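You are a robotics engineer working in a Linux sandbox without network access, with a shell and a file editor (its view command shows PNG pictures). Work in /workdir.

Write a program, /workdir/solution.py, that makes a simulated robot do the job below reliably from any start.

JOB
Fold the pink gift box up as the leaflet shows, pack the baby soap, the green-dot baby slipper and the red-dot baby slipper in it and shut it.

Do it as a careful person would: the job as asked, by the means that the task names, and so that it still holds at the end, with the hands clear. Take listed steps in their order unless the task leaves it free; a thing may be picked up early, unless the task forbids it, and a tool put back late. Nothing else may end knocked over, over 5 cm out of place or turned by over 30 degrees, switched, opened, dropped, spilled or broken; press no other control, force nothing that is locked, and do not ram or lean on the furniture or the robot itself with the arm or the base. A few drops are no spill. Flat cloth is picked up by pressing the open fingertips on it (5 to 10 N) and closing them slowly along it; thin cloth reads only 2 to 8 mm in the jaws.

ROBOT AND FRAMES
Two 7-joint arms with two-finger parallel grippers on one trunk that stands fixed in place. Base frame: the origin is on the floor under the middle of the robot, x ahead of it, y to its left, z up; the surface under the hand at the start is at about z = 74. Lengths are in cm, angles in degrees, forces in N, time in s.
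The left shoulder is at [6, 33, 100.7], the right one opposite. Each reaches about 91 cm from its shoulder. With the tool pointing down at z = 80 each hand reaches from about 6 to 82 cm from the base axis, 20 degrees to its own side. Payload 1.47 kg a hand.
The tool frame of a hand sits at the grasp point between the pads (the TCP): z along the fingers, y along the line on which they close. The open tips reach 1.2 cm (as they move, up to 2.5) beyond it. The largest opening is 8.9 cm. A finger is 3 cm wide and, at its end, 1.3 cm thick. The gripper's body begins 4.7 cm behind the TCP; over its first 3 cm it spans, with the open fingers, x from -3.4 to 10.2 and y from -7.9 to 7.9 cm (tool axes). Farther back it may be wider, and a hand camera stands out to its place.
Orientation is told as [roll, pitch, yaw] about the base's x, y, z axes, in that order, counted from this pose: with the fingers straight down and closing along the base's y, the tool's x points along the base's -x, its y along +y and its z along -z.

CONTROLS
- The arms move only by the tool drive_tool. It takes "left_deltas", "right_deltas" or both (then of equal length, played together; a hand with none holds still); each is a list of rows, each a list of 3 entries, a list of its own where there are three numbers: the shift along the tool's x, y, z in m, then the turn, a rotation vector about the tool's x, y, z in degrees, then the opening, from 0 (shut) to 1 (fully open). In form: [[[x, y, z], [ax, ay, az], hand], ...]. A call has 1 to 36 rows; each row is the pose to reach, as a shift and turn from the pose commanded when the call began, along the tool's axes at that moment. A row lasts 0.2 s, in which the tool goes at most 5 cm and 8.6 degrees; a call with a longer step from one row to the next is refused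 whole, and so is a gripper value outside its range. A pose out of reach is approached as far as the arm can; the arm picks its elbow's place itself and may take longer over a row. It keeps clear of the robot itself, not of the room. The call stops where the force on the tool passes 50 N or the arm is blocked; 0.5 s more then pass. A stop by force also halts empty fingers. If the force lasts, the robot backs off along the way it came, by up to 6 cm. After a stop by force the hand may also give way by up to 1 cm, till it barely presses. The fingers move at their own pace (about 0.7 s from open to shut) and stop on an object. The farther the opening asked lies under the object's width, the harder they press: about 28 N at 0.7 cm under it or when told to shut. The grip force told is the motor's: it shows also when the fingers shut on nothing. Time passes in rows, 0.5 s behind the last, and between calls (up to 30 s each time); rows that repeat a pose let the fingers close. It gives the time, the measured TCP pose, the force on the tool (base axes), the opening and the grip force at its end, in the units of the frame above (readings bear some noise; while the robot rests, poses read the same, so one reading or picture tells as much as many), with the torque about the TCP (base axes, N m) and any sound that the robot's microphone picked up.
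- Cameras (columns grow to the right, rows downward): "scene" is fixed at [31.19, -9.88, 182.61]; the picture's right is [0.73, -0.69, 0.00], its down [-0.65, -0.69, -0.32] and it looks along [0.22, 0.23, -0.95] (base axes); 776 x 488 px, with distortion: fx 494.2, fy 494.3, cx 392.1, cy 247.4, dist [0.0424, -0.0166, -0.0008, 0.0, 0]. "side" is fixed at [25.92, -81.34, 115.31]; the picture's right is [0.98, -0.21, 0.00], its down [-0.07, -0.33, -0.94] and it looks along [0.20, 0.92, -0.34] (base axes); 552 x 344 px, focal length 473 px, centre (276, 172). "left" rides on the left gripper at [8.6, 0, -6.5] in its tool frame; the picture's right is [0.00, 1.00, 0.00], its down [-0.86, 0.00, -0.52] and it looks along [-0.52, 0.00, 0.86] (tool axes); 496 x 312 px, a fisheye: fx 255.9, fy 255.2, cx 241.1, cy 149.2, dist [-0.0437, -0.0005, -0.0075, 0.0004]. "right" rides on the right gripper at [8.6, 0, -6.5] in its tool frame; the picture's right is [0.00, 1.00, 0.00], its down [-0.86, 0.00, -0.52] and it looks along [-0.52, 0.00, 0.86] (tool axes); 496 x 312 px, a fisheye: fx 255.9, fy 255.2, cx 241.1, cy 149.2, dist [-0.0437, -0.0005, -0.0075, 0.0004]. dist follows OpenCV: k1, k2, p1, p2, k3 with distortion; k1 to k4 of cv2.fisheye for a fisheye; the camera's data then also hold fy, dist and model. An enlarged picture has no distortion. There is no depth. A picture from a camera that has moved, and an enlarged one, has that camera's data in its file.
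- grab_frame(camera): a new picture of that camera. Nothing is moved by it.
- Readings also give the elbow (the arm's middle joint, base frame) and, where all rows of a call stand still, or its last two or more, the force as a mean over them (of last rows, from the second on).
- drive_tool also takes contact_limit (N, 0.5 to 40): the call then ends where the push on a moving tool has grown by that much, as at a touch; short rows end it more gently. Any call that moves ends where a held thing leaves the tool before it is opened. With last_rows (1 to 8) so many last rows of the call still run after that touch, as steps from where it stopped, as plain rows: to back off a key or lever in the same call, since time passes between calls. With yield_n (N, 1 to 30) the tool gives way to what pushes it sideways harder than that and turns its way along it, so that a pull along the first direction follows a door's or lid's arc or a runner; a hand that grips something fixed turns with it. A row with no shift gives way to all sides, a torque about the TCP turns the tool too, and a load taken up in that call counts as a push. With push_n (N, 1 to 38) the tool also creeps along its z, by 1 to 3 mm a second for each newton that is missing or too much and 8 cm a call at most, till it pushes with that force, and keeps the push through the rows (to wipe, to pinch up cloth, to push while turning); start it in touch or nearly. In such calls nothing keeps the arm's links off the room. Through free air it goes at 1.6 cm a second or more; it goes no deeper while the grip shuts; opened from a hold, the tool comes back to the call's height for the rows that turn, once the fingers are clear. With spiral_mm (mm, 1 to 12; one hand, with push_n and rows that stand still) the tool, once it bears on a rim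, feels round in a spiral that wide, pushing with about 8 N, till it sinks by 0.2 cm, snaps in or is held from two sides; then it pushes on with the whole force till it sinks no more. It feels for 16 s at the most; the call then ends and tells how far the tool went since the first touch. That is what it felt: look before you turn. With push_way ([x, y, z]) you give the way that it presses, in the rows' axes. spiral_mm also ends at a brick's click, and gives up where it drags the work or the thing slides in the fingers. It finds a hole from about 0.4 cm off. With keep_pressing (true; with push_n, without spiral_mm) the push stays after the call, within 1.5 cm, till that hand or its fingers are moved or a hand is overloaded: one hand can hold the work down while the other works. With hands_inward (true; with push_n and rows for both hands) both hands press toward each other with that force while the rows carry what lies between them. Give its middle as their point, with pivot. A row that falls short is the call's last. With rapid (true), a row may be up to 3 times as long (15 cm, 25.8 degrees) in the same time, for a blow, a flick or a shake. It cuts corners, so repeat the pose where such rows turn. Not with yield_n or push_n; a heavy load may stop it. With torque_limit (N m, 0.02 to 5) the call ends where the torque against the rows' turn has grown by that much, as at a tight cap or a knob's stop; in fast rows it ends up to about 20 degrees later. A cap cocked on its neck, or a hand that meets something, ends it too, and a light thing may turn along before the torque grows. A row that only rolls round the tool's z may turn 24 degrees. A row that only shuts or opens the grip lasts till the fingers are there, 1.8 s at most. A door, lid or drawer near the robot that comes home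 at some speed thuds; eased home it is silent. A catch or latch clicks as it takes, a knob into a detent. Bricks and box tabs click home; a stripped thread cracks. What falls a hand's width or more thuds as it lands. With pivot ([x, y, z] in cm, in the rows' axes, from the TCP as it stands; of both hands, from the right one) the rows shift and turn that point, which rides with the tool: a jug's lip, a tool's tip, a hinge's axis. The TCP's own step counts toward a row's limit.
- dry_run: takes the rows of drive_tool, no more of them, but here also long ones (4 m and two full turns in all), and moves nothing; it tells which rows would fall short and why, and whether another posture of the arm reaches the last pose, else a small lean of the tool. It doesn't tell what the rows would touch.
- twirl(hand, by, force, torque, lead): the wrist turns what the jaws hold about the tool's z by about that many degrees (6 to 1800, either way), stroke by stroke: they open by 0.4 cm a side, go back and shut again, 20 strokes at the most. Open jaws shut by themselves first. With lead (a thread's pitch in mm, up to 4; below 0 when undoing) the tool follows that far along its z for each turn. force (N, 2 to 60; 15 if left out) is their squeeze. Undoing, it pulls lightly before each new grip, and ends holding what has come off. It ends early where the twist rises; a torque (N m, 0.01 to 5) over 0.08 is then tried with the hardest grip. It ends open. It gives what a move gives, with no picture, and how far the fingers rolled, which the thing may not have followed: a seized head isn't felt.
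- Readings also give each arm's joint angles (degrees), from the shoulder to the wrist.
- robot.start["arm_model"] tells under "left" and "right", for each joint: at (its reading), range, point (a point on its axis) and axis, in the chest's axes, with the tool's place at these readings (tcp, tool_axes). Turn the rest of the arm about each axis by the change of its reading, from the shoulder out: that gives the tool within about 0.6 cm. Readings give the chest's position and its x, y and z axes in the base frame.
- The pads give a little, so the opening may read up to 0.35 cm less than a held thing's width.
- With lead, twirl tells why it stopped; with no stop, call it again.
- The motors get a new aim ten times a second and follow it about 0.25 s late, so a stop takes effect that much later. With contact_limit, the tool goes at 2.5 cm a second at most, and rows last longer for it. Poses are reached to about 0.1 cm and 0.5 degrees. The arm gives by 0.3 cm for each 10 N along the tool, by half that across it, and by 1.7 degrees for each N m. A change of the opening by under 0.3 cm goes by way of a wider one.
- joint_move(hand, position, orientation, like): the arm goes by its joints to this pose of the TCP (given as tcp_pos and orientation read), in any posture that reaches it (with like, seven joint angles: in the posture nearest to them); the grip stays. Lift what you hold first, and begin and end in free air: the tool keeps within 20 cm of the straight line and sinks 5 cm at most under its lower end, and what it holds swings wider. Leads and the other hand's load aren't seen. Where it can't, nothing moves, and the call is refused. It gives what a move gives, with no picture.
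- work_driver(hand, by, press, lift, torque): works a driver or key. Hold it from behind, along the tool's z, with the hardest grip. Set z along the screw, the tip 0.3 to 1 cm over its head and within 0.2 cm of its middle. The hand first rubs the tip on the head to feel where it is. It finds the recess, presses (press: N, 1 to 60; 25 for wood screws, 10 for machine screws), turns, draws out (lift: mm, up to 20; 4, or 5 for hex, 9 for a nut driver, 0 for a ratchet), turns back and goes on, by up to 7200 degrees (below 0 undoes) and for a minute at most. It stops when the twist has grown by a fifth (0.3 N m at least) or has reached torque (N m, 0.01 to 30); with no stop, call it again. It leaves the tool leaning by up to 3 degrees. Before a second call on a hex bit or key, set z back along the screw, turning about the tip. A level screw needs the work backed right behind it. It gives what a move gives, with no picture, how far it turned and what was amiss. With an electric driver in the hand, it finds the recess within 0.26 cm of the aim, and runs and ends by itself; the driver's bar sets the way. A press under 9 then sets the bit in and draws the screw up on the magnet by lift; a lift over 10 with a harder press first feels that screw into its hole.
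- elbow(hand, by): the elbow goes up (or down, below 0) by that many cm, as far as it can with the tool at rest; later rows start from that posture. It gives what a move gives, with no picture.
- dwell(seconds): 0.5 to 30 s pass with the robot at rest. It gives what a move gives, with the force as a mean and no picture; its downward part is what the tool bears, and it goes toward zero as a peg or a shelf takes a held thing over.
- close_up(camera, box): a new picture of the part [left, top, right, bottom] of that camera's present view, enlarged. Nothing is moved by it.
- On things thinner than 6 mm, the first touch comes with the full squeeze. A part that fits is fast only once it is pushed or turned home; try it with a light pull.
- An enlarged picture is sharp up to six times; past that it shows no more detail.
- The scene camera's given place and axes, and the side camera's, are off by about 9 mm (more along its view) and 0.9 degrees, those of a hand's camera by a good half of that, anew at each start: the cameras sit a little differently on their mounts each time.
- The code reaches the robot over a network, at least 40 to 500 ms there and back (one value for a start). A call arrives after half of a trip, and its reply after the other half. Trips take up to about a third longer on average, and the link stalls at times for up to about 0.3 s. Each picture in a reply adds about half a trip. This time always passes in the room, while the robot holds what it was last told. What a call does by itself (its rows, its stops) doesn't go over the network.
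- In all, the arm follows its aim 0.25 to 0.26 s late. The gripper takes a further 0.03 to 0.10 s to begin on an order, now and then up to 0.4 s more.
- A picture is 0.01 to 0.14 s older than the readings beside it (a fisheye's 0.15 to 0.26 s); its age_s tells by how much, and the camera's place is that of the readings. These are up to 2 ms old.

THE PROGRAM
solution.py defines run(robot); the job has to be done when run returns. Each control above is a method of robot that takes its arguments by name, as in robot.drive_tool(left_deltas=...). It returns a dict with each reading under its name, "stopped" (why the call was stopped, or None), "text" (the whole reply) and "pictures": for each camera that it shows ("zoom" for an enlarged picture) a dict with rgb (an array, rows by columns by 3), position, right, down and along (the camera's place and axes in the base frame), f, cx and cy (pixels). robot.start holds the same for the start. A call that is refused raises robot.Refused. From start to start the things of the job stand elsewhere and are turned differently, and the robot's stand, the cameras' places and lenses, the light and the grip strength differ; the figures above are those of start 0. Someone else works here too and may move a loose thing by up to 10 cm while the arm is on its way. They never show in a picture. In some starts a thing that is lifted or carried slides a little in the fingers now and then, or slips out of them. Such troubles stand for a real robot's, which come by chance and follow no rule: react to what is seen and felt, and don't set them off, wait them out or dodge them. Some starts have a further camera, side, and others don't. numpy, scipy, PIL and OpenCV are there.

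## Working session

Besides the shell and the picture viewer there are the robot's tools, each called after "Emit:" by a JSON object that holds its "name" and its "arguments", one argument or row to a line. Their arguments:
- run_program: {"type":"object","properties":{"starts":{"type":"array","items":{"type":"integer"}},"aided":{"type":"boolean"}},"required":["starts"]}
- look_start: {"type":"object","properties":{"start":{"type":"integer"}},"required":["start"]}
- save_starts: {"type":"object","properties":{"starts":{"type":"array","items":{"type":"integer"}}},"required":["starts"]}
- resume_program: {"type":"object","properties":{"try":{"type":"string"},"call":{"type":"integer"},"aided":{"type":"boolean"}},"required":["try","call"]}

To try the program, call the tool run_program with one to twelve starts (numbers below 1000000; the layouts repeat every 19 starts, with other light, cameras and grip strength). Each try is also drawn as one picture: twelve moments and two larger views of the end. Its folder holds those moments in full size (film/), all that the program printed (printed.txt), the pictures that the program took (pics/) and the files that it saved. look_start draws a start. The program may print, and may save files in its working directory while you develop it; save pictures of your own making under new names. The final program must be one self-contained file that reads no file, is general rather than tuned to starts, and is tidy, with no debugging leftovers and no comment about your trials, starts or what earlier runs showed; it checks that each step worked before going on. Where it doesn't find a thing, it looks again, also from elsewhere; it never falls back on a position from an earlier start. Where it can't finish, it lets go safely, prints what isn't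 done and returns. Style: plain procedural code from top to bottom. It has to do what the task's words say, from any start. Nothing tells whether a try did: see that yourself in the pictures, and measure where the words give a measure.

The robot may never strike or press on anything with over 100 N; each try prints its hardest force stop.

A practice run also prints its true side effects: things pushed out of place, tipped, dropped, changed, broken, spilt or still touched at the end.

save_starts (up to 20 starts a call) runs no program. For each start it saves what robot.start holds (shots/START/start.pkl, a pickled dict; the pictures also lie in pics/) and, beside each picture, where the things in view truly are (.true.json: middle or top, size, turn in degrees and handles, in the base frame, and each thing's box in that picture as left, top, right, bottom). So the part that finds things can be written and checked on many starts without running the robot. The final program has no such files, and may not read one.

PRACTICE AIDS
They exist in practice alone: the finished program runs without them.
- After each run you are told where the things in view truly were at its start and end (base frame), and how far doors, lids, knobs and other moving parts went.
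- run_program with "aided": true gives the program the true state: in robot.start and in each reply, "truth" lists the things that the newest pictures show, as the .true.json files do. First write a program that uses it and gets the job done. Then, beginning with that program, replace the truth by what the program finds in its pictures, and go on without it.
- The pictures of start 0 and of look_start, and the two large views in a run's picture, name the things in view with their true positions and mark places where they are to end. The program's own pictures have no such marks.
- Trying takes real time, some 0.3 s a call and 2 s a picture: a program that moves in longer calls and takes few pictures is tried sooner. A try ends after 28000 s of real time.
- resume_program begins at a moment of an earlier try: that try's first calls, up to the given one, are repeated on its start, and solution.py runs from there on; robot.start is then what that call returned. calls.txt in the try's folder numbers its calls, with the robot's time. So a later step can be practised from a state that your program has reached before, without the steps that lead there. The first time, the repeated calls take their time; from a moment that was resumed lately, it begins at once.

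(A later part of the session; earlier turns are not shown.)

Emit:
{"name": "run_program", "arguments": {
  "starts": [133,135,136,137,139,141,142,144,147,148,150,151],
  "aided": true
}}

```text
start 133: the program ran to its end; ended at 976 s after 413 calls; force stops 0; side effects: none; picture: runs/079_start133/film.png
truly, at the start (base frame, cm): pink gift box middle [57.2, 3.2, 74.1], turned -174.0 degrees; baby soap middle [55.0, 37.5, 75.2], turned 138.0 degrees; pink gift box inside top [57.2, 2.8, 74.3], turned -174.0 degrees; green-dot baby slipper middle [41.8, 34.4, 75.6], turned 129.0 degrees; red-dot baby slipper middle [39.9, -26.6, 75.6], turned -101.0 degrees; pink gift box right back ear middle [44.9, -7.1, 74.1], turned to 0.0 degrees (shut 90.0, open 0.0); pink gift box right outer wall middle [43.4, 1.8, 74.1], turned to 0.0 degrees (shut 90.0, open 0.0); pink gift box right lid wing middle [47.1, -16.3, 74.1], turned to 0.0 degrees (shut 90.0, open 0.0); pink gift box right wall top middle [40.0, 1.5, 74.1], turned to 0.0 degrees (shut 90.0, open 0.0); pink gift box right inner wall middle [36.7, 1.2, 74.1], turned to 0.0 degrees (shut 90.0, open 0.0); pink gift box back wall middle [58.1, -6.0, 74.1], turned to -0.0 degrees (shut 90.0, open 0.0); pink gift box right front ear middle [43.1, 10.9, 74.1], turned to -0.0 degrees (shut 90.0, open 0.0); pink gift box front wall middle [56.3, 12.3, 74.1], turned to 0.0 degrees (shut 90.0, open 0.0); pink gift box lid middle [59.0, -15.0, 74.1], turned to -0.0 degrees (shut 90.0, open 0.0); pink gift box tuck flap middle [59.8, -23.6, 74.1], turned to -0.0 degrees (shut 90.0, open 0.0); pink gift box left front ear middle [69.5, 13.5, 74.1], turned to -0.0 degrees (shut 90.0, open 0.0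)
truly, at the end (base frame, cm): pink gift box middle [48.3, 5.6, 74.1], turned -87.0 degrees; baby soap middle [48.2, 5.8, 75.5], turned 3.0 degrees; pink gift box inside top [48.7, 5.7, 74.3], turned -87.0 degrees; green-dot baby slipper middle [48.3, 11.5, 75.9], turned -85.0 degrees; red-dot baby slipper middle [48.9, -0.3, 75.9], turned 92.0 degrees; pink gift box left wall top middle [47.8, 16.1, 80.3], turned to 87.0 degrees (shut 90.0, open 0.0); pink gift box right wall top middle [48.9, -4.9, 80.3], turned to 87.9 degrees (shut 90.0, open 0.0); pink gift box left outer wall middle [47.8, 16.5, 77.2], turned to 89.6 degrees (shut 90.0, open 0.0); pink gift box left front ear middle [44.4, 16.0, 77.1], turned to 89.5 degrees (shut 90.0, open 0.0); pink gift box left lid wing middle [47.9, 15.4, 77.8], turned to 89.0 degrees (shut 90.0, open 0.0); pink gift box left inner wall middle [47.8, 15.8, 77.3], turned to 92.3 degrees (shut 90.0, open 0.0); pink gift box right front ear middle [45.4, -5.0, 77.1], turned to 89.5 degrees (shut 90.0, open 0.0); pink gift box right outer wall middle [48.9, -5.2, 77.2], turned to 89.6 degrees (shut 90.0, open 0.0); pink gift box right lid wing middle [48.8, -4.1, 77.8], turned to 89.0 degrees (shut 90.0, open 0.0); pink gift box right inner wall middle [48.8, -4.5, 77.3], turned to 91.4 degrees (shut 90.0, open 0.0); pink gift box left back ear middle [51.2, 16.3, 77.0], turned to 89.6 degrees (shut 90.0, open 0.0)
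truly, parts that move: pink gift box right back ear turns from 90 (shut) to 0 (open) degrees: 0 at the start, -22.8 to 138.1 on the way, 89.6 at the end; pink gift box right outer wall turns from 90 (shut) to 0 (open) degrees: 0 at the start, 0 to 90.4 on the way, 89.6 at the end; pink gift box right lid wing turns from 90 (shut) to 0 (open) degrees: 0 at the start, 0 to 142.6 on the way, 89 at the end; pink gift box right wall top turns from 90 (shut) to 0 (open) degrees: 0 at the start, 0 to 92.4 on the way, 87.9 at the end; pink gift box right inner wall turns from 90 (shut) to 0 (open) degrees: 0 at the start, 0 to 109.2 on the way, 91.4 at the end; pink gift box back wall turns from 90 (shut) to 0 (open) degrees: -0 at the start, -0.1 to 145.9 on the way, 91.3 at the end; pink gift box right front ear turns from 90 (shut) to 0 (open) degrees: -0 at the start, -22.2 to 139.9 on the way, 89.5 at the end; pink gift box front wall turns from 90 (shut) to 0 (open) degrees: 0 at the start, -4.2 to 146 on the way, 89.1 at the end
The box is folded, packed and shut.

start 135: the program ran to its end; ended at 1020 s after 414 calls; force stops 0; side effects: none; picture: runs/079_start135/film.png
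truly, at the start (base frame, cm): pink gift box middle [53.6, 5.8, 74.1], turned -99.0 degrees; baby soap middle [64.1, 40.0, 75.2], turned -30.0 degrees; pink gift box inside top [54.0, 5.7, 74.3], turned -99.0 degrees; green-dot baby slipper middle [51.2, 41.8, 75.6], turned -12.0 degrees; red-dot baby slipper middle [59.0, -25.1, 75.6], turned -81.0 degrees; pink gift box right front ear middle [42.5, -5.8, 74.1], turned to -0.0 degrees (shut 90.0, open 0.0); pink gift box right outer wall middle [51.3, -7.9, 74.1], turned to 0.0 degrees (shut 90.0, open 0.0); pink gift box right wall top middle [50.8, -11.3, 74.1], turned to 0.0 degrees (shut 90.0, open 0.0); pink gift box right inner wall middle [50.3, -14.6, 74.1], turned to 0.0 degrees (shut 90.0, open 0.0); pink gift box front wall middle [44.5, 7.3, 74.1], turned to 0.0 degrees (shut 90.0, open 0.0); pink gift box right back ear middle [60.4, -8.7, 74.1], turned to 0.0 degrees (shut 90.0, open 0.0); pink gift box left inner wall middle [56.9, 26.1, 74.1], turned to 0.0 degrees (shut 90.0, open 0.0); pink gift box back wall middle [62.7, 4.3, 74.1], turned to -0.0 degrees (shut 90.0, open 0.0); pink gift box left front ear middle [46.7, 20.3, 74.1], turned to -0.0 degrees (shut 90.0, open 0.0); pink gift box left wall top middle [56.3, 22.8, 74.1], turned to 0.0 degrees (shut 90.0, open 0.0); pink gift box left outer wall middle [55.8, 19.5, 74.1], turned to 0.0 degrees (shut 90.0, open 0.0)
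truly, at the end (base frame, cm): pink gift box middle [49.3, 7.1, 74.1], turned -88.0 degrees; baby soap middle [49.2, 7.3, 75.5], turned -178.0 degrees; pink gift box inside top [49.7, 7.1, 74.3], turned -88.0 degrees; green-dot baby slipper middle [49.4, 12.8, 75.9], turned -89.0 degrees; red-dot baby slipper middle [49.8, 1.7, 75.9], turned 90.0 degrees; pink gift box left wall top middle [49.0, 17.6, 80.2], turned to 92.6 degrees (shut 90.0, open 0.0); pink gift box right wall top middle [49.6, -3.4, 80.3], turned to 83.7 degrees (shut 90.0, open 0.0); pink gift box left outer wall middle [49.0, 18.0, 77.2], turned to 89.6 degrees (shut 90.0, open 0.0); pink gift box left front ear middle [45.5, 17.5, 77.1], turned to 89.5 degrees (shut 90.0, open 0.0); pink gift box left lid wing middle [49.0, 16.8, 77.8], turned to 89.0 degrees (shut 90.0, open 0.0); pink gift box left inner wall middle [49.0, 17.2, 77.2], turned to 86.7 degrees (shut 90.0, open 0.0); pink gift box left back ear middle [52.3, 17.7, 77.0], turned to 89.6 degrees (shut 90.0, open 0.0); pink gift box right outer wall middle [49.6, -3.7, 77.2], turned to 89.6 degrees (shut 90.0, open 0.0); pink gift box right front ear middle [46.2, -3.5, 77.1], turned to 89.5 degrees (shut 90.0, open 0.0); pink gift box right lid wing middle [49.6, -2.6, 77.8], turned to 89.0 degrees (shut 90.0, open 0.0); pink gift box right inner wall middle [49.6, -3.0, 77.3], turned to 95.6 degrees (shut 90.0, open 0.0)
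truly, parts that move: pink gift box right front ear turns from 90 (shut) to 0 (open) degrees: -0 at the start, -15.2 to 142.6 on the way, 89.5 at the end; pink gift box right outer wall turns from 90 (shut) to 0 (open) degrees: 0 at the start, 0 to 90.4 on the way, 89.6 at the end; pink gift box right wall top turns from 90 (shut) to 0 (open) degrees: 0 at the start, -0.1 to 83.9 on the way, 83.7 at the end; pink gift box right inner wall turns from 90 (shut) to 0 (open) degrees: 0 at the start, 0 to 109.6 on the way, 95.6 at the end; pink gift box front wall turns from 90 (shut) to 0 (open) degrees: 0 at the start, -3.6 to 143.3 on the way, 89.1 at the end; pink gift box right back ear turns from 90 (shut) to 0 (open) degrees: 0 at the start, -27.8 to 142.2 on the way, 89.5 at the end; pink gift box left inner wall turns from 90 (shut) to 0 (open) degrees: 0 at the start, 0 to 109 on the way, 86.7 at the end; pink gift box back wall turns from 90 (shut) to 0 (open) degrees: -0 at the start, -0 to 147.9 on the way, 91.3 at the end
Trying again, as the left hand was stopped: stopped in row 5 (left hand): the held thing left the tool; the commanded pose is now the measured one.
The box is folded, packed and shut.

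start 136: the program ran to its end; ended at 594 s after 253 calls; force stops 0; side effects: none; picture: runs/079_start136/film.png
truly, at the start (base frame, cm): pink gift box middle [51.9, -2.0, 74.1], turned 124.0 degrees; baby soap middle [72.6, 30.2, 75.2], turned 13.0 degrees; pink gift box inside top [51.6, -2.2, 74.3], turned 124.0 degrees; green-dot baby slipper middle [55.2, 37.7, 75.6], turned 163.0 degrees; red-dot baby slipper middle [52.5, -24.6, 75.6], turned 83.0 degrees; pink gift box right inner wall middle [40.3, 15.0, 74.1], turned to 0.0 degrees (shut 90.0, open 0.0); pink gift box back wall middle [44.3, -7.2, 74.1], turned to -0.0 degrees (shut 90.0, open 0.0); pink gift box lid middle [36.8, -12.3, 74.1], turned to -0.0 degrees (shut 90.0, open 0.0); pink gift box right wall top middle [42.1, 12.3, 74.1], turned to 0.0 degrees (shut 90.0, open 0.0); pink gift box left lid wing middle [43.5, -22.2, 74.1], turned to 0.0 degrees (shut 90.0, open 0.0); pink gift box left back ear middle [51.9, -18.0, 74.1], turned to 0.0 degrees (shut 90.0, open 0.0); pink gift box right front ear middle [51.9, 14.1, 74.1], turned to -0.0 degrees (shut 90.0, open 0.0); pink gift box right outer wall middle [44.0, 9.5, 74.1], turned to 0.0 degrees (shut 90.0, open 0.0); pink gift box tuck flap middle [29.7, -17.2, 74.1], turned to -0.0 degrees (shut 90.0, open 0.0); pink gift box left outer wall middle [59.7, -13.5, 74.1], turned to 0.0 degrees (shut 90.0, open 0.0); pink gift box left wall top middle [61.7, -16.3, 74.1], turned to 0.0 degrees (shut 90.0, open 0.0)
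truly, at the end (base frame, cm): pink gift box middle [46.4, 9.6, 74.1], turned -90.0 degrees; baby soap middle [72.6, 30.2, 75.2], turned 13.0 degrees; pink gift box inside top [46.8, 9.6, 74.3], turned -90.0 degrees; green-dot baby slipper middle [56.3, 41.1, 75.6], turned -121.0 degrees; red-dot baby slipper middle [52.5, -24.6, 75.6], turned 83.0 degrees; pink gift box left lid wing middle [53.2, 21.5, 86.3], turned to 0.0 degrees (shut 90.0, open 0.0); pink gift box lid middle [53.1, 9.6, 86.2], turned to 3.7 degrees (shut 90.0, open 0.0); pink gift box tuck flap middle [53.3, 9.6, 94.9], turned to 0.2 degrees (shut 90.0, open 0.0); pink gift box left back ear middle [50.1, 20.5, 77.3], turned to 82.1 degrees (shut 90.0, open 0.0); pink gift box left inner wall middle [46.5, 27.2, 81.2], turned to 1.3 degrees (shut 90.0, open 0.0); pink gift box left wall top middle [46.5, 25.0, 78.7], turned to 1.2 degrees (shut 90.0, open 0.0); pink gift box right lid wing middle [53.1, -2.4, 86.3], turned to 1.1 degrees (shut 90.0, open 0.0); pink gift box left outer wall middle [46.5, 22.6, 76.3], turned to 45.4 degrees (shut 90.0, open 0.0); pink gift box back wall middle [52.8, 9.6, 77.2], turned to 85.5 degrees (shut 90.0, open 0.0); pink gift box left front ear middle [42.7, 20.5, 77.3], turned to 82.2 degrees (shut 90.0, open 0.0); pink gift box right inner wall middle [46.4, -3.6, 80.5], turned to 65.8 degrees (shut 90.0, open 0.0)
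truly, parts that move: pink gift box right inner wall turns from 90 (shut) to 0 (open) degrees: 0 at the start, 0 to 113.7 on the way, 65.8 at the end; pink gift box back wall turns from 90 (shut) to 0 (open) degrees: -0 at the start, -0 to 146.9 on the way, 85.5 at the end; pink gift box lid turns from 90 (shut) to 0 (open) degrees: -0 at the start, -0 to 16.2 on the way, 3.7 at the end; pink gift box right wall top turns from 90 (shut) to 0 (open) degrees: 0 at the start, 0 to 70.2 on the way, 37.8 at the end; pink gift box left lid wing turns from 90 (shut) to 0 (open) degrees: 0 at the start, -0.3 to 0.4 on the way, 0 at the end; pink gift box left back ear turns from 90 (shut) to 0 (open) degrees: 0 at the start, -25.6 to 140.7 on the way, 82.1 at the end; pink gift box right front ear turns from 90 (shut) to 0 (open) degrees: -0 at the start, -16.7 to 141.1 on the way, 104.4 at the end; pink gift box right outer wall turns from 90 (shut) to 0 (open) degrees: 0 at the start, 0 to 90.4 on the way, 40.4 at the end
Stopped, as the tabs of an inner wall did not click into their slots. Not done: fold the box; pack the baby soap; pack the green-dot baby slipper; pack the red-dot baby slipper; shut the box.

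start 137: the program ran to its end; ended at 1287 s after 581 calls; force stops 0; side effects: none; picture: runs/079_start137/film.png
truly, at the start (base frame, cm): pink gift box middle [54.5, -11.0, 74.1], turned -59.0 degrees; baby soap middle [50.9, 18.3, 75.2], turned 37.0 degrees; pink gift box inside top [54.9, -10.8, 74.3], turned -59.0 degrees; green-dot baby slipper middle [61.6, 36.7, 75.6], turned -42.0 degrees; red-dot baby slipper middle [39.6, -32.1, 75.6], turned -1.0 degrees; pink gift box front wall middle [46.7, -15.7, 74.1], turned to 0.0 degrees (shut 90.0, open 0.0); pink gift box left front ear middle [40.0, -4.3, 74.1], turned to -0.0 degrees (shut 90.0, open 0.0); pink gift box right front ear middle [53.5, -27.0, 74.1], turned to -0.0 degrees (shut 90.0, open 0.0); pink gift box left inner wall middle [44.0, 6.7, 74.1], turned to 0.0 degrees (shut 90.0, open 0.0); pink gift box left outer wall middle [47.4, 0.9, 74.1], turned to 0.0 degrees (shut 90.0, open 0.0); pink gift box right outer wall middle [61.7, -22.9, 74.1], turned to 0.0 degrees (shut 90.0, open 0.0); pink gift box left wall top middle [45.7, 3.8, 74.1], turned to 0.0 degrees (shut 90.0, open 0.0); pink gift box right wall top middle [63.4, -25.9, 74.1], turned to 0.0 degrees (shut 90.0, open 0.0); pink gift box back wall middle [62.5, -6.3, 74.1], turned to -0.0 degrees (shut 90.0, open 0.0); pink gift box left back ear middle [55.5, 5.0, 74.1], turned to 0.0 degrees (shut 90.0, open 0.0); pink gift box right inner wall middle [65.1, -28.7, 74.1], turned to 0.0 degrees (shut 90.0, open 0.0)
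truly, at the end (base frame, cm): pink gift box middle [48.3, 1.5, 74.1], turned -85.0 degrees; baby soap middle [48.3, 1.6, 75.5], turned 4.0 degrees; pink gift box inside top [48.7, 1.6, 74.3], turned -85.0 degrees; green-dot baby slipper middle [48.2, 7.1, 75.9], turned -87.0 degrees; red-dot baby slipper middle [49.1, -4.3, 75.9], turned 92.0 degrees; pink gift box left wall top middle [47.5, 12.0, 80.3], turned to 84.9 degrees (shut 90.0, open 0.0); pink gift box right wall top middle [49.2, -9.0, 80.3], turned to 88.3 degrees (shut 90.0, open 0.0); pink gift box left outer wall middle [47.5, 12.3, 77.2], turned to 89.6 degrees (shut 90.0, open 0.0); pink gift box left front ear middle [44.1, 11.7, 77.1], turned to 89.5 degrees (shut 90.0, open 0.0); pink gift box left lid wing middle [47.6, 11.2, 77.8], turned to 89.0 degrees (shut 90.0, open 0.0); pink gift box left inner wall middle [47.5, 11.6, 77.3], turned to 94.4 degrees (shut 90.0, open 0.0); pink gift box left back ear middle [50.8, 12.3, 77.0], turned to 89.6 degrees (shut 90.0, open 0.0); pink gift box right front ear middle [45.7, -9.2, 77.1], turned to 89.5 degrees (shut 90.0, open 0.0); pink gift box right outer wall middle [49.2, -9.3, 77.2], turned to 89.5 degrees (shut 90.0, open 0.0); pink gift box right lid wing middle [49.1, -8.2, 77.8], turned to 89.0 degrees (shut 90.0, open 0.0); pink gift box right inner wall middle [49.1, -8.6, 77.3], turned to 91.1 degrees (shut 90.0, open 0.0)
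truly, parts that move: pink gift box front wall turns from 90 (shut) to 0 (open) degrees: 0 at the start, -3.9 to 144.1 on the way, 89.1 at the end; pink gift box left front ear turns from 90 (shut) to 0 (open) degrees: -0 at the start, -17.3 to 141.4 on the way, 89.5 at the end; pink gift box right front ear turns from 90 (shut) to 0 (open) degrees: -0 at the start, -17.3 to 145.3 on the way, 89.5 at the end; pink gift box left inner wall turns from 90 (shut) to 0 (open) degrees: 0 at the start, 0 to 108.8 on the way, 94.4 at the end; pink gift box left outer wall turns from 90 (shut) to 0 (open) degrees: 0 at the start, -0.4 to 90.4 on the way, 89.6 at the end; pink gift box right outer wall turns from 90 (shut) to 0 (open) degrees: 0 at the start, -0.2 to 90.4 on the way, 89.5 at the end; pink gift box left wall top turns from 90 (shut) to 0 (open) degrees: 0 at the start, -0.2 to 95.9 on the way, 84.9 at the end; pink gift box right wall top turns from 90 (shut) to 0 (open) degrees: 0 at the start, -0.9 to 92 on the way, 88.3 at the end
Trying again, as the front wall could not be lifted.
Trying again, as the front wall could not be lifted.
The box is folded, packed and shut.

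start 139: the program ran to its end; ended at 869 s after 419 calls; force stops 0; side effects: none; picture: runs/079_start139/film.png
truly, at the start (base frame, cm): pink gift box middle [51.0, 5.0, 74.1], turned -124.0 degrees; baby soap middle [59.6, 33.8, 75.2], turned 117.0 degrees; pink gift box inside top [51.3, 4.8, 74.3], turned -124.0 degrees; green-dot baby slipper middle [39.3, 40.3, 75.6], turned 168.0 degrees; red-dot baby slipper middle [46.6, -21.4, 75.6], turned -81.0 degrees; pink gift box right front ear middle [36.1, -0.9, 74.1], turned to -0.0 degrees (shut 90.0, open 0.0); pink gift box right outer wall middle [43.2, -6.5, 74.1], turned to 0.0 degrees (shut 90.0, open 0.0); pink gift box right wall top middle [41.3, -9.4, 74.1], turned to 0.0 degrees (shut 90.0, open 0.0); pink gift box right inner wall middle [39.5, -12.1, 74.1], turned to 0.0 degrees (shut 90.0, open 0.0); pink gift box right back ear middle [51.1, -11.0, 74.1], turned to 0.0 degrees (shut 90.0, open 0.0); pink gift box front wall middle [43.3, 10.1, 74.1], turned to 0.0 degrees (shut 90.0, open 0.0); pink gift box left front ear middle [50.8, 21.1, 74.1], turned to -0.0 degrees (shut 90.0, open 0.0); pink gift box back wall middle [58.6, -0.1, 74.1], turned to -0.0 degrees (shut 90.0, open 0.0); pink gift box right lid wing middle [59.6, -15.1, 74.1], turned to 0.0 degrees (shut 90.0, open 0.0); pink gift box left outer wall middle [58.7, 16.6, 74.1], turned to 0.0 degrees (shut 90.0, open 0.0); pink gift box left wall top middle [60.6, 19.4, 74.1], turned to 0.0 degrees (shut 90.0, open 0.0)
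truly, at the end (base frame, cm): pink gift box middle [48.9, 9.8, 74.1], turned -89.0 degrees; baby soap middle [49.1, 10.0, 75.5], turned 0.0 degrees; pink gift box inside top [49.3, 9.9, 74.3], turned -89.0 degrees; green-dot baby slipper middle [49.2, 15.3, 75.9], turned 90.0 degrees; red-dot baby slipper middle [49.3, 4.4, 75.9], turned 88.0 degrees; pink gift box left wall top middle [48.8, 20.4, 80.3], turned to 87.3 degrees (shut 90.0, open 0.0); pink gift box right wall top middle [49.1, -0.7, 80.2], turned to 91.8 degrees (shut 90.0, open 0.0); pink gift box left outer wall middle [48.8, 20.7, 77.2], turned to 89.6 degrees (shut 90.0, open 0.0); pink gift box left lid wing middle [48.8, 19.6, 77.8], turned to 89.0 degrees (shut 90.0, open 0.0); pink gift box left front ear middle [45.3, 20.3, 77.1], turned to 89.5 degrees (shut 90.0, open 0.0); pink gift box left inner wall middle [48.8, 20.0, 77.3], turned to 92.0 degrees (shut 90.0, open 0.0); pink gift box right outer wall middle [49.1, -1.0, 77.2], turned to 89.6 degrees (shut 90.0, open 0.0); pink gift box left back ear middle [52.1, 20.4, 77.0], turned to 89.6 degrees (shut 90.0, open 0.0); pink gift box right front ear middle [45.6, -0.7, 77.1], turned to 89.5 degrees (shut 90.0, open 0.0); pink gift box right lid wing middle [49.0, 0.1, 77.8], turned to 89.0 degrees (shut 90.0, open 0.0); pink gift box right inner wall middle [49.1, -0.3, 77.2], turned to 87.5 degrees (shut 90.0, open 0.0)
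truly, parts that move: pink gift box right front ear turns from 90 (shut) to 0 (open) degrees: -0 at the start, -16 to 144.5 on the way, 89.5 at the end; pink gift box right outer wall turns from 90 (shut) to 0 (open) degrees: 0 at the start, -1.1 to 90.4 on the way, 89.6 at the end; pink gift box right wall top turns from 90 (shut) to 0 (open) degrees: 0 at the start, -1.3 to 91.8 on the way, 91.8 at the end; pink gift box right inner wall turns from 90 (shut) to 0 (open) degrees: 0 at the start, -1.4 to 110 on the way, 87.5 at the end; pink gift box right back ear turns from 90 (shut) to 0 (open) degrees: 0 at the start, -27 to 143 on the way, 89.6 at the end; pink gift box front wall turns from 90 (shut) to 0 (open) degrees: 0 at the start, -3.4 to 143.5 on the way, 89.1 at the end; pink gift box left front ear turns from 90 (shut) to 0 (open) degrees: -0 at the start, -16 to 142.1 on the way, 89.5 at the end; pink gift box back wall turns from 90 (shut) to 0 (open) degrees: -0 at the start, -0 to 147.4 on the way, 91.3 at the end
Trying again, as the baby soap is not under the hand.
The box is folded, packed and shut.

start 141: the program ran to its end; ended at 7 s after 5 calls; force stops 0; side effects: none; picture: runs/079_start141/film.png
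truly, at the start (base frame, cm): pink gift box middle [48.5, -4.7, 74.1], turned -174.0 degrees; baby soap middle [49.2, 13.7, 75.2], turned -133.0 degrees; pink gift box inside top [48.5, -5.1, 74.3], turned -174.0 degrees; green-dot baby slipper middle [49.1, 33.4, 75.6], turned -64.0 degrees; red-dot baby slipper middle [31.7, -34.3, 75.6], turned -93.0 degrees; pink gift box lid middle [50.3, -22.8, 74.1], turned to -0.0 degrees (shut 90.0, open 0.0); pink gift box back wall middle [49.4, -13.8, 74.1], turned to -0.0 degrees (shut 90.0, open 0.0); pink gift box left lid wing middle [62.2, -21.7, 74.1], turned to 0.0 degrees (shut 90.0, open 0.0); pink gift box tuck flap middle [51.2, -31.5, 74.1], turned to -0.0 degrees (shut 90.0, open 0.0); pink gift box right lid wing middle [38.5, -24.2, 74.1], turned to 0.0 degrees (shut 90.0, open 0.0); pink gift box left back ear middle [62.6, -12.3, 74.1], turned to 0.0 degrees (shut 90.0, open 0.0); pink gift box right back ear middle [36.2, -15.1, 74.1], turned to 0.0 degrees (shut 90.0, open 0.0); pink gift box left outer wall middle [62.3, -3.2, 74.1], turned to 0.0 degrees (shut 90.0, open 0.0); pink gift box right outer wall middle [34.6, -6.1, 74.1], turned to 0.0 degrees (shut 90.0, open 0.0); pink gift box front wall middle [47.5, 4.5, 74.1], turned to 0.0 degrees (shut 90.0, open 0.0); pink gift box left wall top middle [65.6, -2.9, 74.1], turned to 0.0 degrees (shut 90.0, open 0.0)
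truly, at the end (base frame, cm): pink gift box middle [48.5, -4.7, 74.1], turned -174.0 degrees; baby soap middle [49.2, 13.7, 75.2], turned -133.0 degrees; pink gift box inside top [48.5, -5.1, 74.3], turned -174.0 degrees; green-dot baby slipper middle [49.1, 33.4, 75.6], turned -64.0 degrees; red-dot baby slipper middle [31.7, -34.3, 75.6], turned -93.0 degrees; pink gift box lid middle [50.3, -22.8, 74.1], turned to -0.0 degrees (shut 90.0, open 0.0); pink gift box back wall middle [49.4, -13.8, 74.1], turned to -0.0 degrees (shut 90.0, open 0.0); pink gift box left lid wing middle [62.2, -21.7, 74.1], turned to 0.0 degrees (shut 90.0, open 0.0); pink gift box tuck flap middle [51.2, -31.5, 74.1], turned to -0.0 degrees (shut 90.0, open 0.0); pink gift box right lid wing middle [38.5, -24.2, 74.1], turned to 0.0 degrees (shut 90.0, open 0.0); pink gift box left back ear middle [62.6, -12.3, 74.1], turned to 0.0 degrees (shut 90.0, open 0.0); pink gift box right back ear middle [36.2, -15.1, 74.1], turned to 0.0 degrees (shut 90.0, open 0.0); pink gift box left outer wall middle [62.3, -3.2, 74.1], turned to 0.0 degrees (shut 90.0, open 0.0); pink gift box right outer wall middle [34.6, -6.1, 74.1], turned to 0.0 degrees (shut 90.0, open 0.0); pink gift box front wall middle [47.5, 4.5, 74.1], turned to 0.0 degrees (shut 90.0, open 0.0); pink gift box left wall top middle [65.6, -2.9, 74.1], turned to 0.0 degrees (shut 90.0, open 0.0)
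truly, parts that move: pink gift box lid turns from 90 (shut) to 0 (open) degrees: -0 at the start, -0 to -0 on the way, -0 at the end; pink gift box back wall turns from 90 (shut) to 0 (open) degrees: -0 at the start, -0 to -0 on the way, -0 at the end; pink gift box left lid wing turns from 90 (shut) to 0 (open) degrees: 0 at the start, 0 to 0 on the way, 0 at the end; pink gift box tuck flap turns from 90 (shut) to 0 (open) degrees: -0 at the start, -0 to -0 on the way, -0 at the end; pink gift box right lid wing turns from 90 (shut) to 0 (open) degrees: 0 at the start, 0 to 0 on the way, 0 at the end; pink gift box left back ear turns from 90 (shut) to 0 (open) degrees: 0 at the start, 0 to 0 on the way, 0 at the end; pink gift box right back ear turns from 90 (shut) to 0 (open) degrees: 0 at the start, 0 to 0 on the way, 0 at the end; pink gift box left outer wall turns from 90 (shut) to 0 (open) degrees: 0 at the start, 0 to 0 on the way, 0 at the end
Stopped, as it found no way there; nothing moved. Not done: fold the box; pack the baby soap; pack the green-dot baby slipper; pack the red-dot baby slipper; shut the box.

start 142: the program ran to its end; ended at 912 s after 404 calls; force stops 0; side effects: none; picture: runs/079_start142/film.png
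truly, at the start (base frame, cm): pink gift box middle [49.2, -2.0, 74.1], turned -102.0 degrees; baby soap middle [65.6, 28.2, 75.2], turned 22.0 degrees; pink gift box inside top [49.6, -2.1, 74.3], turned -102.0 degrees; green-dot baby slipper middle [44.9, 38.7, 75.6], turned 13.0 degrees; red-dot baby slipper middle [36.9, -28.9, 75.6], turned 81.0 degrees; pink gift box left front ear middle [43.0, 12.8, 74.1], turned to -0.0 degrees (shut 90.0, open 0.0); pink gift box right outer wall middle [46.4, -15.6, 74.1], turned to 0.0 degrees (shut 90.0, open 0.0); pink gift box left inner wall middle [53.4, 18.2, 74.1], turned to 0.0 degrees (shut 90.0, open 0.0); pink gift box right wall top middle [45.7, -18.9, 74.1], turned to 0.0 degrees (shut 90.0, open 0.0); pink gift box left wall top middle [52.7, 14.9, 74.1], turned to 0.0 degrees (shut 90.0, open 0.0); pink gift box right front ear middle [37.6, -13.1, 74.1], turned to -0.0 degrees (shut 90.0, open 0.0); pink gift box left outer wall middle [52.0, 11.6, 74.1], turned to 0.0 degrees (shut 90.0, open 0.0); pink gift box right inner wall middle [45.0, -22.2, 74.1], turned to 0.0 degrees (shut 90.0, open 0.0); pink gift box right back ear middle [55.4, -16.8, 74.1], turned to 0.0 degrees (shut 90.0, open 0.0); pink gift box front wall middle [40.2, -0.1, 74.1], turned to 0.0 degrees (shut 90.0, open 0.0); pink gift box back wall middle [58.2, -3.9, 74.1], turned to -0.0 degrees (shut 90.0, open 0.0)
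truly, at the end (base frame, cm): pink gift box middle [48.8, 3.9, 74.1], turned -87.0 degrees; baby soap middle [49.2, 4.2, 75.5], turned -177.0 degrees; pink gift box inside top [49.2, 3.9, 74.3], turned -87.0 degrees; green-dot baby slipper middle [48.8, 9.8, 75.9], turned 93.0 degrees; red-dot baby slipper middle [49.4, -1.9, 75.9], turned -86.0 degrees; pink gift box left wall top middle [48.2, 14.4, 80.2], turned to 91.5 degrees (shut 90.0, open 0.0); pink gift box right wall top middle [49.4, -6.6, 80.3], turned to 84.1 degrees (shut 90.0, open 0.0); pink gift box left outer wall middle [48.2, 14.7, 77.2], turned to 89.6 degrees (shut 90.0, open 0.0); pink gift box left front ear middle [44.8, 14.2, 77.1], turned to 89.5 degrees (shut 90.0, open 0.0); pink gift box left lid wing middle [48.3, 13.6, 77.8], turned to 89.0 degrees (shut 90.0, open 0.0); pink gift box left inner wall middle [48.2, 14.0, 77.2], turned to 87.8 degrees (shut 90.0, open 0.0); pink gift box right front ear middle [46.0, -6.8, 77.1], turned to 89.5 degrees (shut 90.0, open 0.0); pink gift box right outer wall middle [49.5, -6.9, 77.2], turned to 89.6 degrees (shut 90.0, open 0.0); pink gift box left back ear middle [51.6, 14.6, 77.0], turned to 89.6 degrees (shut 90.0, open 0.0); pink gift box right lid wing middle [49.4, -5.8, 77.8], turned to 89.0 degrees (shut 90.0, open 0.0); pink gift box right inner wall middle [49.4, -6.2, 77.3], turned to 95.2 degrees (shut 90.0, open 0.0)
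truly, parts that move: pink gift box left front ear turns from 90 (shut) to 0 (open) degrees: -0 at the start, -15.9 to 142.8 on the way, 89.5 at the end; pink gift box right outer wall turns from 90 (shut) to 0 (open) degrees: 0 at the start, 0 to 90.4 on the way, 89.6 at the end; pink gift box left inner wall turns from 90 (shut) to 0 (open) degrees: 0 at the start, 0 to 109.3 on the way, 87.8 at the end; pink gift box right wall top turns from 90 (shut) to 0 (open) degrees: 0 at the start, -0.2 to 84.4 on the way, 84.1 at the end; pink gift box left wall top turns from 90 (shut) to 0 (open) degrees: 0 at the start, -0.2 to 92.9 on the way, 91.5 at the end; pink gift box right front ear turns from 90 (shut) to 0 (open) degrees: -0 at the start, -15.9 to 143.5 on the way, 89.5 at the end; pink gift box left outer wall turns from 90 (shut) to 0 (open) degrees: 0 at the start, -0.4 to 90.4 on the way, 89.6 at the end; pink gift box right inner wall turns from 90 (shut) to 0 (open) degrees: 0 at the start, 0 to 109.8 on the way, 95.2 at the end
Trying again, as the baby soap is not under the hand.
The box is folded, packed and shut.

start 144: the program ran to its end; ended at 1101 s after 508 calls; force stops 0; side effects: none; picture: runs/079_start144/film.png
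truly, at the start (base frame, cm): pink gift box middle [43.2, 9.0, 74.1], turned -98.0 degrees; baby soap middle [54.8, 37.0, 75.2], turned 115.0 degrees; pink gift box inside top [43.6, 9.0, 74.3], turned -98.0 degrees; green-dot baby slipper middle [35.1, 43.3, 75.6], turned 17.0 degrees; red-dot baby slipper middle [40.5, -25.1, 75.6], turned -81.0 degrees; pink gift box right back ear middle [50.3, -5.3, 74.1], turned to 0.0 degrees (shut 90.0, open 0.0); pink gift box right lid wing middle [59.7, -5.4, 74.1], turned to 0.0 degrees (shut 90.0, open 0.0); pink gift box back wall middle [52.3, 7.8, 74.1], turned to -0.0 degrees (shut 90.0, open 0.0); pink gift box lid middle [61.3, 6.5, 74.1], turned to -0.0 degrees (shut 90.0, open 0.0); pink gift box right outer wall middle [41.2, -4.7, 74.1], turned to 0.0 degrees (shut 90.0, open 0.0); pink gift box right wall top middle [40.8, -8.1, 74.1], turned to 0.0 degrees (shut 90.0, open 0.0); pink gift box left inner wall middle [46.1, 29.5, 74.1], turned to 0.0 degrees (shut 90.0, open 0.0); pink gift box tuck flap middle [69.8, 5.3, 74.1], turned to -0.0 degrees (shut 90.0, open 0.0); pink gift box right inner wall middle [40.3, -11.4, 74.1], turned to 0.0 degrees (shut 90.0, open 0.0); pink gift box left wall top middle [45.6, 26.2, 74.1], turned to 0.0 degrees (shut 90.0, open 0.0); pink gift box left lid wing middle [63.0, 18.3, 74.1], turned to 0.0 degrees (shut 90.0, open 0.0)
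truly, at the end (base frame, cm): pink gift box middle [48.7, 10.8, 74.1], turned -87.0 degrees; baby soap middle [49.0, 11.0, 75.5], turned -178.0 degrees; pink gift box inside top [49.1, 10.8, 74.3], turned -87.0 degrees; green-dot baby slipper middle [48.8, 16.4, 75.9], turned -89.0 degrees; red-dot baby slipper middle [49.3, 5.4, 75.9], turned 91.0 degrees; pink gift box left wall top middle [48.2, 21.3, 80.2], turned to 91.6 degrees (shut 90.0, open 0.0); pink gift box right wall top middle [49.3, 0.3, 80.2], turned to 94.9 degrees (shut 90.0, open 0.0); pink gift box left outer wall middle [48.2, 21.6, 77.2], turned to 89.6 degrees (shut 90.0, open 0.0); pink gift box left front ear middle [44.8, 21.1, 77.1], turned to 89.5 degrees (shut 90.0, open 0.0); pink gift box left lid wing middle [48.3, 20.5, 77.8], turned to 89.0 degrees (shut 90.0, open 0.0); pink gift box left inner wall middle [48.3, 20.9, 77.2], turned to 87.7 degrees (shut 90.0, open 0.0); pink gift box right front ear middle [45.8, 0.1, 77.1], turned to 89.5 degrees (shut 90.0, open 0.0); pink gift box right outer wall middle [49.3, 0.0, 77.2], turned to 89.6 degrees (shut 90.0, open 0.0); pink gift box left back ear middle [51.6, 21.4, 77.0], turned to 89.6 degrees (shut 90.0, open 0.0); pink gift box right lid wing middle [49.2, 1.0, 77.8], turned to 87.9 degrees (shut 90.0, open 0.0); pink gift box right inner wall middle [49.2, 0.6, 77.2], turned to 85.5 degrees (shut 90.0, open 0.0)
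truly, parts that move: pink gift box right back ear turns from 90 (shut) to 0 (open) degrees: 0 at the start, -27.2 to 141.7 on the way, 89.6 at the end; pink gift box right lid wing turns from 90 (shut) to 0 (open) degrees: 0 at the start, -0.6 to 138.9 on the way, 87.9 at the end; pink gift box back wall turns from 90 (shut) to 0 (open) degrees: -0 at the start, -0 to 147.5 on the way, 91.3 at the end; pink gift box lid turns from 90 (shut) to 0 (open) degrees: -0 at the start, -1.3 to 91 on the way, 90.9 at the end; pink gift box right outer wall turns from 90 (shut) to 0 (open) degrees: 0 at the start, -1.3 to 90.4 on the way, 89.6 at the end; pink gift box right wall top turns from 90 (shut) to 0 (open) degrees: 0 at the start, -1.4 to 94.9 on the way, 94.9 at the end; pink gift box left inner wall turns from 90 (shut) to 0 (open) degrees: 0 at the start, 0 to 108.9 on the way, 87.7 at the end; pink gift box tuck flap turns from 90 (shut) to 0 (open) degrees: -0 at the start, -0 to 114.2 on the way, 88.6 at the end
Trying again, as the front wall could not be lifted.
Trying again, as the right hand was stopped: stopped in row 1 (right hand): the force on the tool changed by as much as was asked; the commanded pose now lies on the row's line, as far along as the tool got.
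The box is folded, packed and shut.

start 147: the program ran to its end; ended at 992 s after 378 calls; force stops 0; side effects: none; picture: runs/079_start147/film.png
truly, at the start (base frame, cm): pink gift box middle [39.4, -2.3, 74.1], turned -71.0 degrees; baby soap middle [56.5, 31.5, 75.2], turned 170.0 degrees; pink gift box inside top [39.8, -2.1, 74.3], turned -71.0 degrees; green-dot baby slipper middle [44.3, 35.3, 75.6], turned 72.0 degrees; red-dot baby slipper middle [39.9, -29.5, 75.6], turned -112.0 degrees; pink gift box right outer wall middle [44.0, -15.4, 74.1], turned to 0.0 degrees (shut 90.0, open 0.0); pink gift box right back ear middle [52.4, -11.7, 74.1], turned to 0.0 degrees (shut 90.0, open 0.0); pink gift box right wall top middle [45.1, -18.6, 74.1], turned to 0.0 degrees (shut 90.0, open 0.0); pink gift box back wall middle [48.1, 0.8, 74.1], turned to -0.0 degrees (shut 90.0, open 0.0); pink gift box right inner wall middle [46.3, -21.7, 74.1], turned to 0.0 degrees (shut 90.0, open 0.0); pink gift box right front ear middle [35.2, -17.8, 74.1], turned to -0.0 degrees (shut 90.0, open 0.0); pink gift box left inner wall middle [32.6, 17.2, 74.1], turned to 0.0 degrees (shut 90.0, open 0.0); pink gift box front wall middle [30.8, -5.3, 74.1], turned to 0.0 degrees (shut 90.0, open 0.0); pink gift box right lid wing middle [60.7, -7.5, 74.1], turned to 0.0 degrees (shut 90.0, open 0.0); pink gift box left wall top middle [33.7, 14.0, 74.1], turned to 0.0 degrees (shut 90.0, open 0.0); pink gift box left back ear middle [43.6, 13.2, 74.1], turned to 0.0 degrees (shut 90.0, open 0.0)
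truly, at the end (base frame, cm): pink gift box middle [48.5, 1.3, 74.1], turned -85.0 degrees; baby soap middle [48.5, 1.1, 75.5], turned 5.0 degrees; pink gift box inside top [48.9, 1.4, 74.3], turned -85.0 degrees; green-dot baby slipper middle [48.4, 6.8, 75.9], turned -86.0 degrees; red-dot baby slipper middle [49.3, -4.2, 75.9], turned 94.0 degrees; pink gift box left wall top middle [47.6, 11.8, 80.2], turned to 91.4 degrees (shut 90.0, open 0.0); pink gift box right wall top middle [49.3, -9.1, 80.3], turned to 90.4 degrees (shut 90.0, open 0.0); pink gift box left outer wall middle [47.6, 12.2, 77.2], turned to 89.6 degrees (shut 90.0, open 0.0); pink gift box left front ear middle [44.2, 11.5, 77.1], turned to 89.5 degrees (shut 90.0, open 0.0); pink gift box left lid wing middle [47.7, 11.1, 77.8], turned to 89.0 degrees (shut 90.0, open 0.0); pink gift box left inner wall middle [47.7, 11.5, 77.2], turned to 88.0 degrees (shut 90.0, open 0.0); pink gift box left back ear middle [51.0, 12.1, 77.0], turned to 89.6 degrees (shut 90.0, open 0.0); pink gift box right front ear middle [45.9, -9.4, 77.1], turned to 89.5 degrees (shut 90.0, open 0.0); pink gift box right outer wall middle [49.4, -9.5, 77.2], turned to 89.5 degrees (shut 90.0, open 0.0); pink gift box right lid wing middle [49.3, -8.4, 77.8], turned to 89.0 degrees (shut 90.0, open 0.0); pink gift box right inner wall middle [49.3, -8.8, 77.2], turned to 89.0 degrees (shut 90.0, open 0.0)
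truly, parts that move: pink gift box right outer wall turns from 90 (shut) to 0 (open) degrees: 0 at the start, -1.2 to 90.4 on the way, 89.5 at the end; pink gift box right back ear turns from 90 (shut) to 0 (open) degrees: 0 at the start, -26.5 to 143.3 on the way, 89.5 at the end; pink gift box right wall top turns from 90 (shut) to 0 (open) degrees: 0 at the start, 0 to 91.9 on the way, 90.4 at the end; pink gift box back wall turns from 90 (shut) to 0 (open) degrees: -0 at the start, -0 to 147.2 on the way, 91.3 at the end; pink gift box right inner wall turns from 90 (shut) to 0 (open) degrees: 0 at the start, 0 to 108.8 on the way, 89 at the end; pink gift box right front ear turns from 90 (shut) to 0 (open) degrees: -0 at the start, -15.8 to 144.3 on the way, 89.5 at the end; pink gift box left inner wall turns from 90 (shut) to 0 (open) degrees: 0 at the start, 0 to 108.2 on the way, 88 at the end; pink gift box front wall turns from 90 (shut) to 0 (open) degrees: 0 at the start, -3.2 to 143.4 on the way, 89.1 at the end
The box is folded, packed and shut.

start 148: the program ran to its end; ended at 840 s after 411 calls; force stops 0; side effects: none; picture: runs/079_start148/film.png
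truly, at the start (base frame, cm): pink gift box middle [52.7, -1.9, 74.1], turned -142.0 degrees; baby soap middle [62.8, 23.4, 75.2], turned 124.0 degrees; pink gift box inside top [53.0, -2.3, 74.3], turned -142.0 degrees; green-dot baby slipper middle [46.1, 31.7, 75.6], turned 139.0 degrees; red-dot baby slipper middle [42.0, -31.0, 75.6], turned -82.0 degrees; pink gift box right outer wall middle [41.7, -10.4, 74.1], turned to 0.0 degrees (shut 90.0, open 0.0); pink gift box right back ear middle [47.8, -17.2, 74.1], turned to 0.0 degrees (shut 90.0, open 0.0); pink gift box right wall top middle [39.1, -12.5, 74.1], turned to 0.0 degrees (shut 90.0, open 0.0); pink gift box right inner wall middle [36.4, -14.6, 74.1], turned to 0.0 degrees (shut 90.0, open 0.0); pink gift box right front ear middle [36.7, -2.9, 74.1], turned to -0.0 degrees (shut 90.0, open 0.0); pink gift box right lid wing middle [54.5, -23.8, 74.1], turned to 0.0 degrees (shut 90.0, open 0.0); pink gift box back wall middle [58.4, -9.2, 74.1], turned to -0.0 degrees (shut 90.0, open 0.0); pink gift box front wall middle [47.1, 5.3, 74.1], turned to 0.0 degrees (shut 90.0, open 0.0); pink gift box lid middle [63.9, -16.4, 74.1], turned to -0.0 degrees (shut 90.0, open 0.0); pink gift box left front ear middle [57.7, 13.3, 74.1], turned to -0.0 degrees (shut 90.0, open 0.0); pink gift box tuck flap middle [69.2, -23.3, 74.1], turned to -0.0 degrees (shut 90.0, open 0.0)
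truly, at the end (base frame, cm): pink gift box middle [47.9, 1.5, 74.1], turned -87.0 degrees; baby soap middle [47.9, 1.2, 75.5], turned 3.0 degrees; pink gift box inside top [48.3, 1.5, 74.3], turned -87.0 degrees; green-dot baby slipper middle [47.9, 7.0, 75.9], turned -88.0 degrees; red-dot baby slipper middle [48.6, -4.1, 75.9], turned 93.0 degrees; pink gift box left wall top middle [47.3, 12.0, 80.3], turned to 87.6 degrees (shut 90.0, open 0.0); pink gift box right wall top middle [48.6, -9.0, 80.3], turned to 85.6 degrees (shut 90.0, open 0.0); pink gift box left outer wall middle [47.3, 12.3, 77.2], turned to 89.6 degrees (shut 90.0, open 0.0); pink gift box left front ear middle [43.9, 11.8, 77.1], turned to 89.5 degrees (shut 90.0, open 0.0); pink gift box left lid wing middle [47.3, 11.2, 77.8], turned to 89.0 degrees (shut 90.0, open 0.0); pink gift box left inner wall middle [47.3, 11.6, 77.3], turned to 91.7 degrees (shut 90.0, open 0.0); pink gift box left back ear middle [50.6, 12.2, 77.0], turned to 89.6 degrees (shut 90.0, open 0.0); pink gift box right front ear middle [45.1, -9.2, 77.1], turned to 89.5 degrees (shut 90.0, open 0.0); pink gift box right outer wall middle [48.6, -9.3, 77.2], turned to 89.6 degrees (shut 90.0, open 0.0); pink gift box right lid wing middle [48.5, -8.2, 77.8], turned to 89.0 degrees (shut 90.0, open 0.0); pink gift box right inner wall middle [48.5, -8.6, 77.3], turned to 93.7 degrees (shut 90.0, open 0.0)
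truly, parts that move: pink gift box right outer wall turns from 90 (shut) to 0 (open) degrees: 0 at the start, -1.5 to 90.4 on the way, 89.6 at the end; pink gift box right back ear turns from 90 (shut) to 0 (open) degrees: 0 at the start, -25.8 to 143.4 on the way, 89.5 at the end; pink gift box right wall top turns from 90 (shut) to 0 (open) degrees: 0 at the start, -1.6 to 85.6 on the way, 85.6 at the end; pink gift box right inner wall turns from 90 (shut) to 0 (open) degrees: 0 at the start, -1.5 to 109.6 on the way, 93.7 at the end; pink gift box right front ear turns from 90 (shut) to 0 (open) degrees: -0 at the start, -17.2 to 143.1 on the way, 89.5 at the end; pink gift box right lid wing turns from 90 (shut) to 0 (open) degrees: 0 at the start, 0 to 142.2 on the way, 89 at the end; pink gift box back wall turns from 90 (shut) to 0 (open) degrees: -0 at the start, -0 to 147 on the way, 91.3 at the end; pink gift box front wall turns from 90 (shut) to 0 (open) degrees: 0 at the start, -3.8 to 144 on the way, 89.1 at the end
The box is folded, packed and shut.

start 150: the program ran to its end; ended at 946 s after 401 calls; force stops 0; side effects: none; picture: runs/079_start150/film.png
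truly, at the start (base frame, cm): pink gift box middle [32.0, 5.4, 74.1], turned -106.0 degrees; baby soap middle [46.8, 47.9, 75.2], turned 76.0 degrees; pink gift box inside top [32.3, 5.2, 74.3], turned -106.0 degrees; green-dot baby slipper middle [51.1, 33.3, 75.6], turned -53.0 degrees; red-dot baby slipper middle [40.9, -23.2, 75.6], turned 56.0 degrees; pink gift box lid middle [49.5, 0.4, 74.1], turned to -0.0 degrees (shut 90.0, open 0.0); pink gift box back wall middle [40.8, 2.8, 74.1], turned to -0.0 degrees (shut 90.0, open 0.0); pink gift box right lid wing middle [46.3, -11.2, 74.1], turned to 0.0 degrees (shut 90.0, open 0.0); pink gift box tuck flap middle [57.9, -2.0, 74.1], turned to -0.0 degrees (shut 90.0, open 0.0); pink gift box right back ear middle [37.1, -9.9, 74.1], turned to 0.0 degrees (shut 90.0, open 0.0); pink gift box left inner wall middle [37.6, 25.2, 74.1], turned to 0.0 degrees (shut 90.0, open 0.0); pink gift box left lid wing middle [52.9, 11.8, 74.1], turned to 0.0 degrees (shut 90.0, open 0.0); pink gift box left back ear middle [44.3, 15.6, 74.1], turned to 0.0 degrees (shut 90.0, open 0.0); pink gift box left wall top middle [36.7, 22.0, 74.1], turned to 0.0 degrees (shut 90.0, open 0.0); pink gift box right outer wall middle [28.2, -8.0, 74.1], turned to 0.0 degrees (shut 90.0, open 0.0); pink gift box left outer wall middle [35.8, 18.7, 74.1], turned to 0.0 degrees (shut 90.0, open 0.0)
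truly, at the end (base frame, cm): pink gift box middle [49.3, 10.5, 74.1], turned -89.0 degrees; baby soap middle [49.4, 10.3, 75.5], turned 0.0 degrees; pink gift box inside top [49.7, 10.5, 74.3], turned -89.0 degrees; green-dot baby slipper middle [49.5, 15.9, 75.9], turned 91.0 degrees; red-dot baby slipper middle [49.7, 5.1, 75.9], turned 88.0 degrees; pink gift box left wall top middle [49.2, 21.0, 80.3], turned to 90.0 degrees (shut 90.0, open 0.0); pink gift box right wall top middle [49.4, -0.1, 80.2], turned to 93.8 degrees (shut 90.0, open 0.0); pink gift box left outer wall middle [49.1, 21.3, 77.2], turned to 89.5 degrees (shut 90.0, open 0.0); pink gift box left front ear middle [45.7, 20.9, 77.1], turned to 89.5 degrees (shut 90.0, open 0.0); pink gift box left lid wing middle [49.2, 20.2, 77.8], turned to 89.0 degrees (shut 90.0, open 0.0); pink gift box left inner wall middle [49.2, 20.6, 77.2], turned to 89.4 degrees (shut 90.0, open 0.0); pink gift box right outer wall middle [49.4, -0.4, 77.2], turned to 89.6 degrees (shut 90.0, open 0.0); pink gift box right front ear middle [45.9, -0.1, 77.1], turned to 89.5 degrees (shut 90.0, open 0.0); pink gift box left back ear middle [52.5, 21.0, 77.0], turned to 89.6 degrees (shut 90.0, open 0.0); pink gift box right lid wing middle [49.4, 0.7, 77.8], turned to 89.0 degrees (shut 90.0, open 0.0); pink gift box right inner wall middle [49.4, 0.3, 77.2], turned to 85.5 degrees (shut 90.0, open 0.0)
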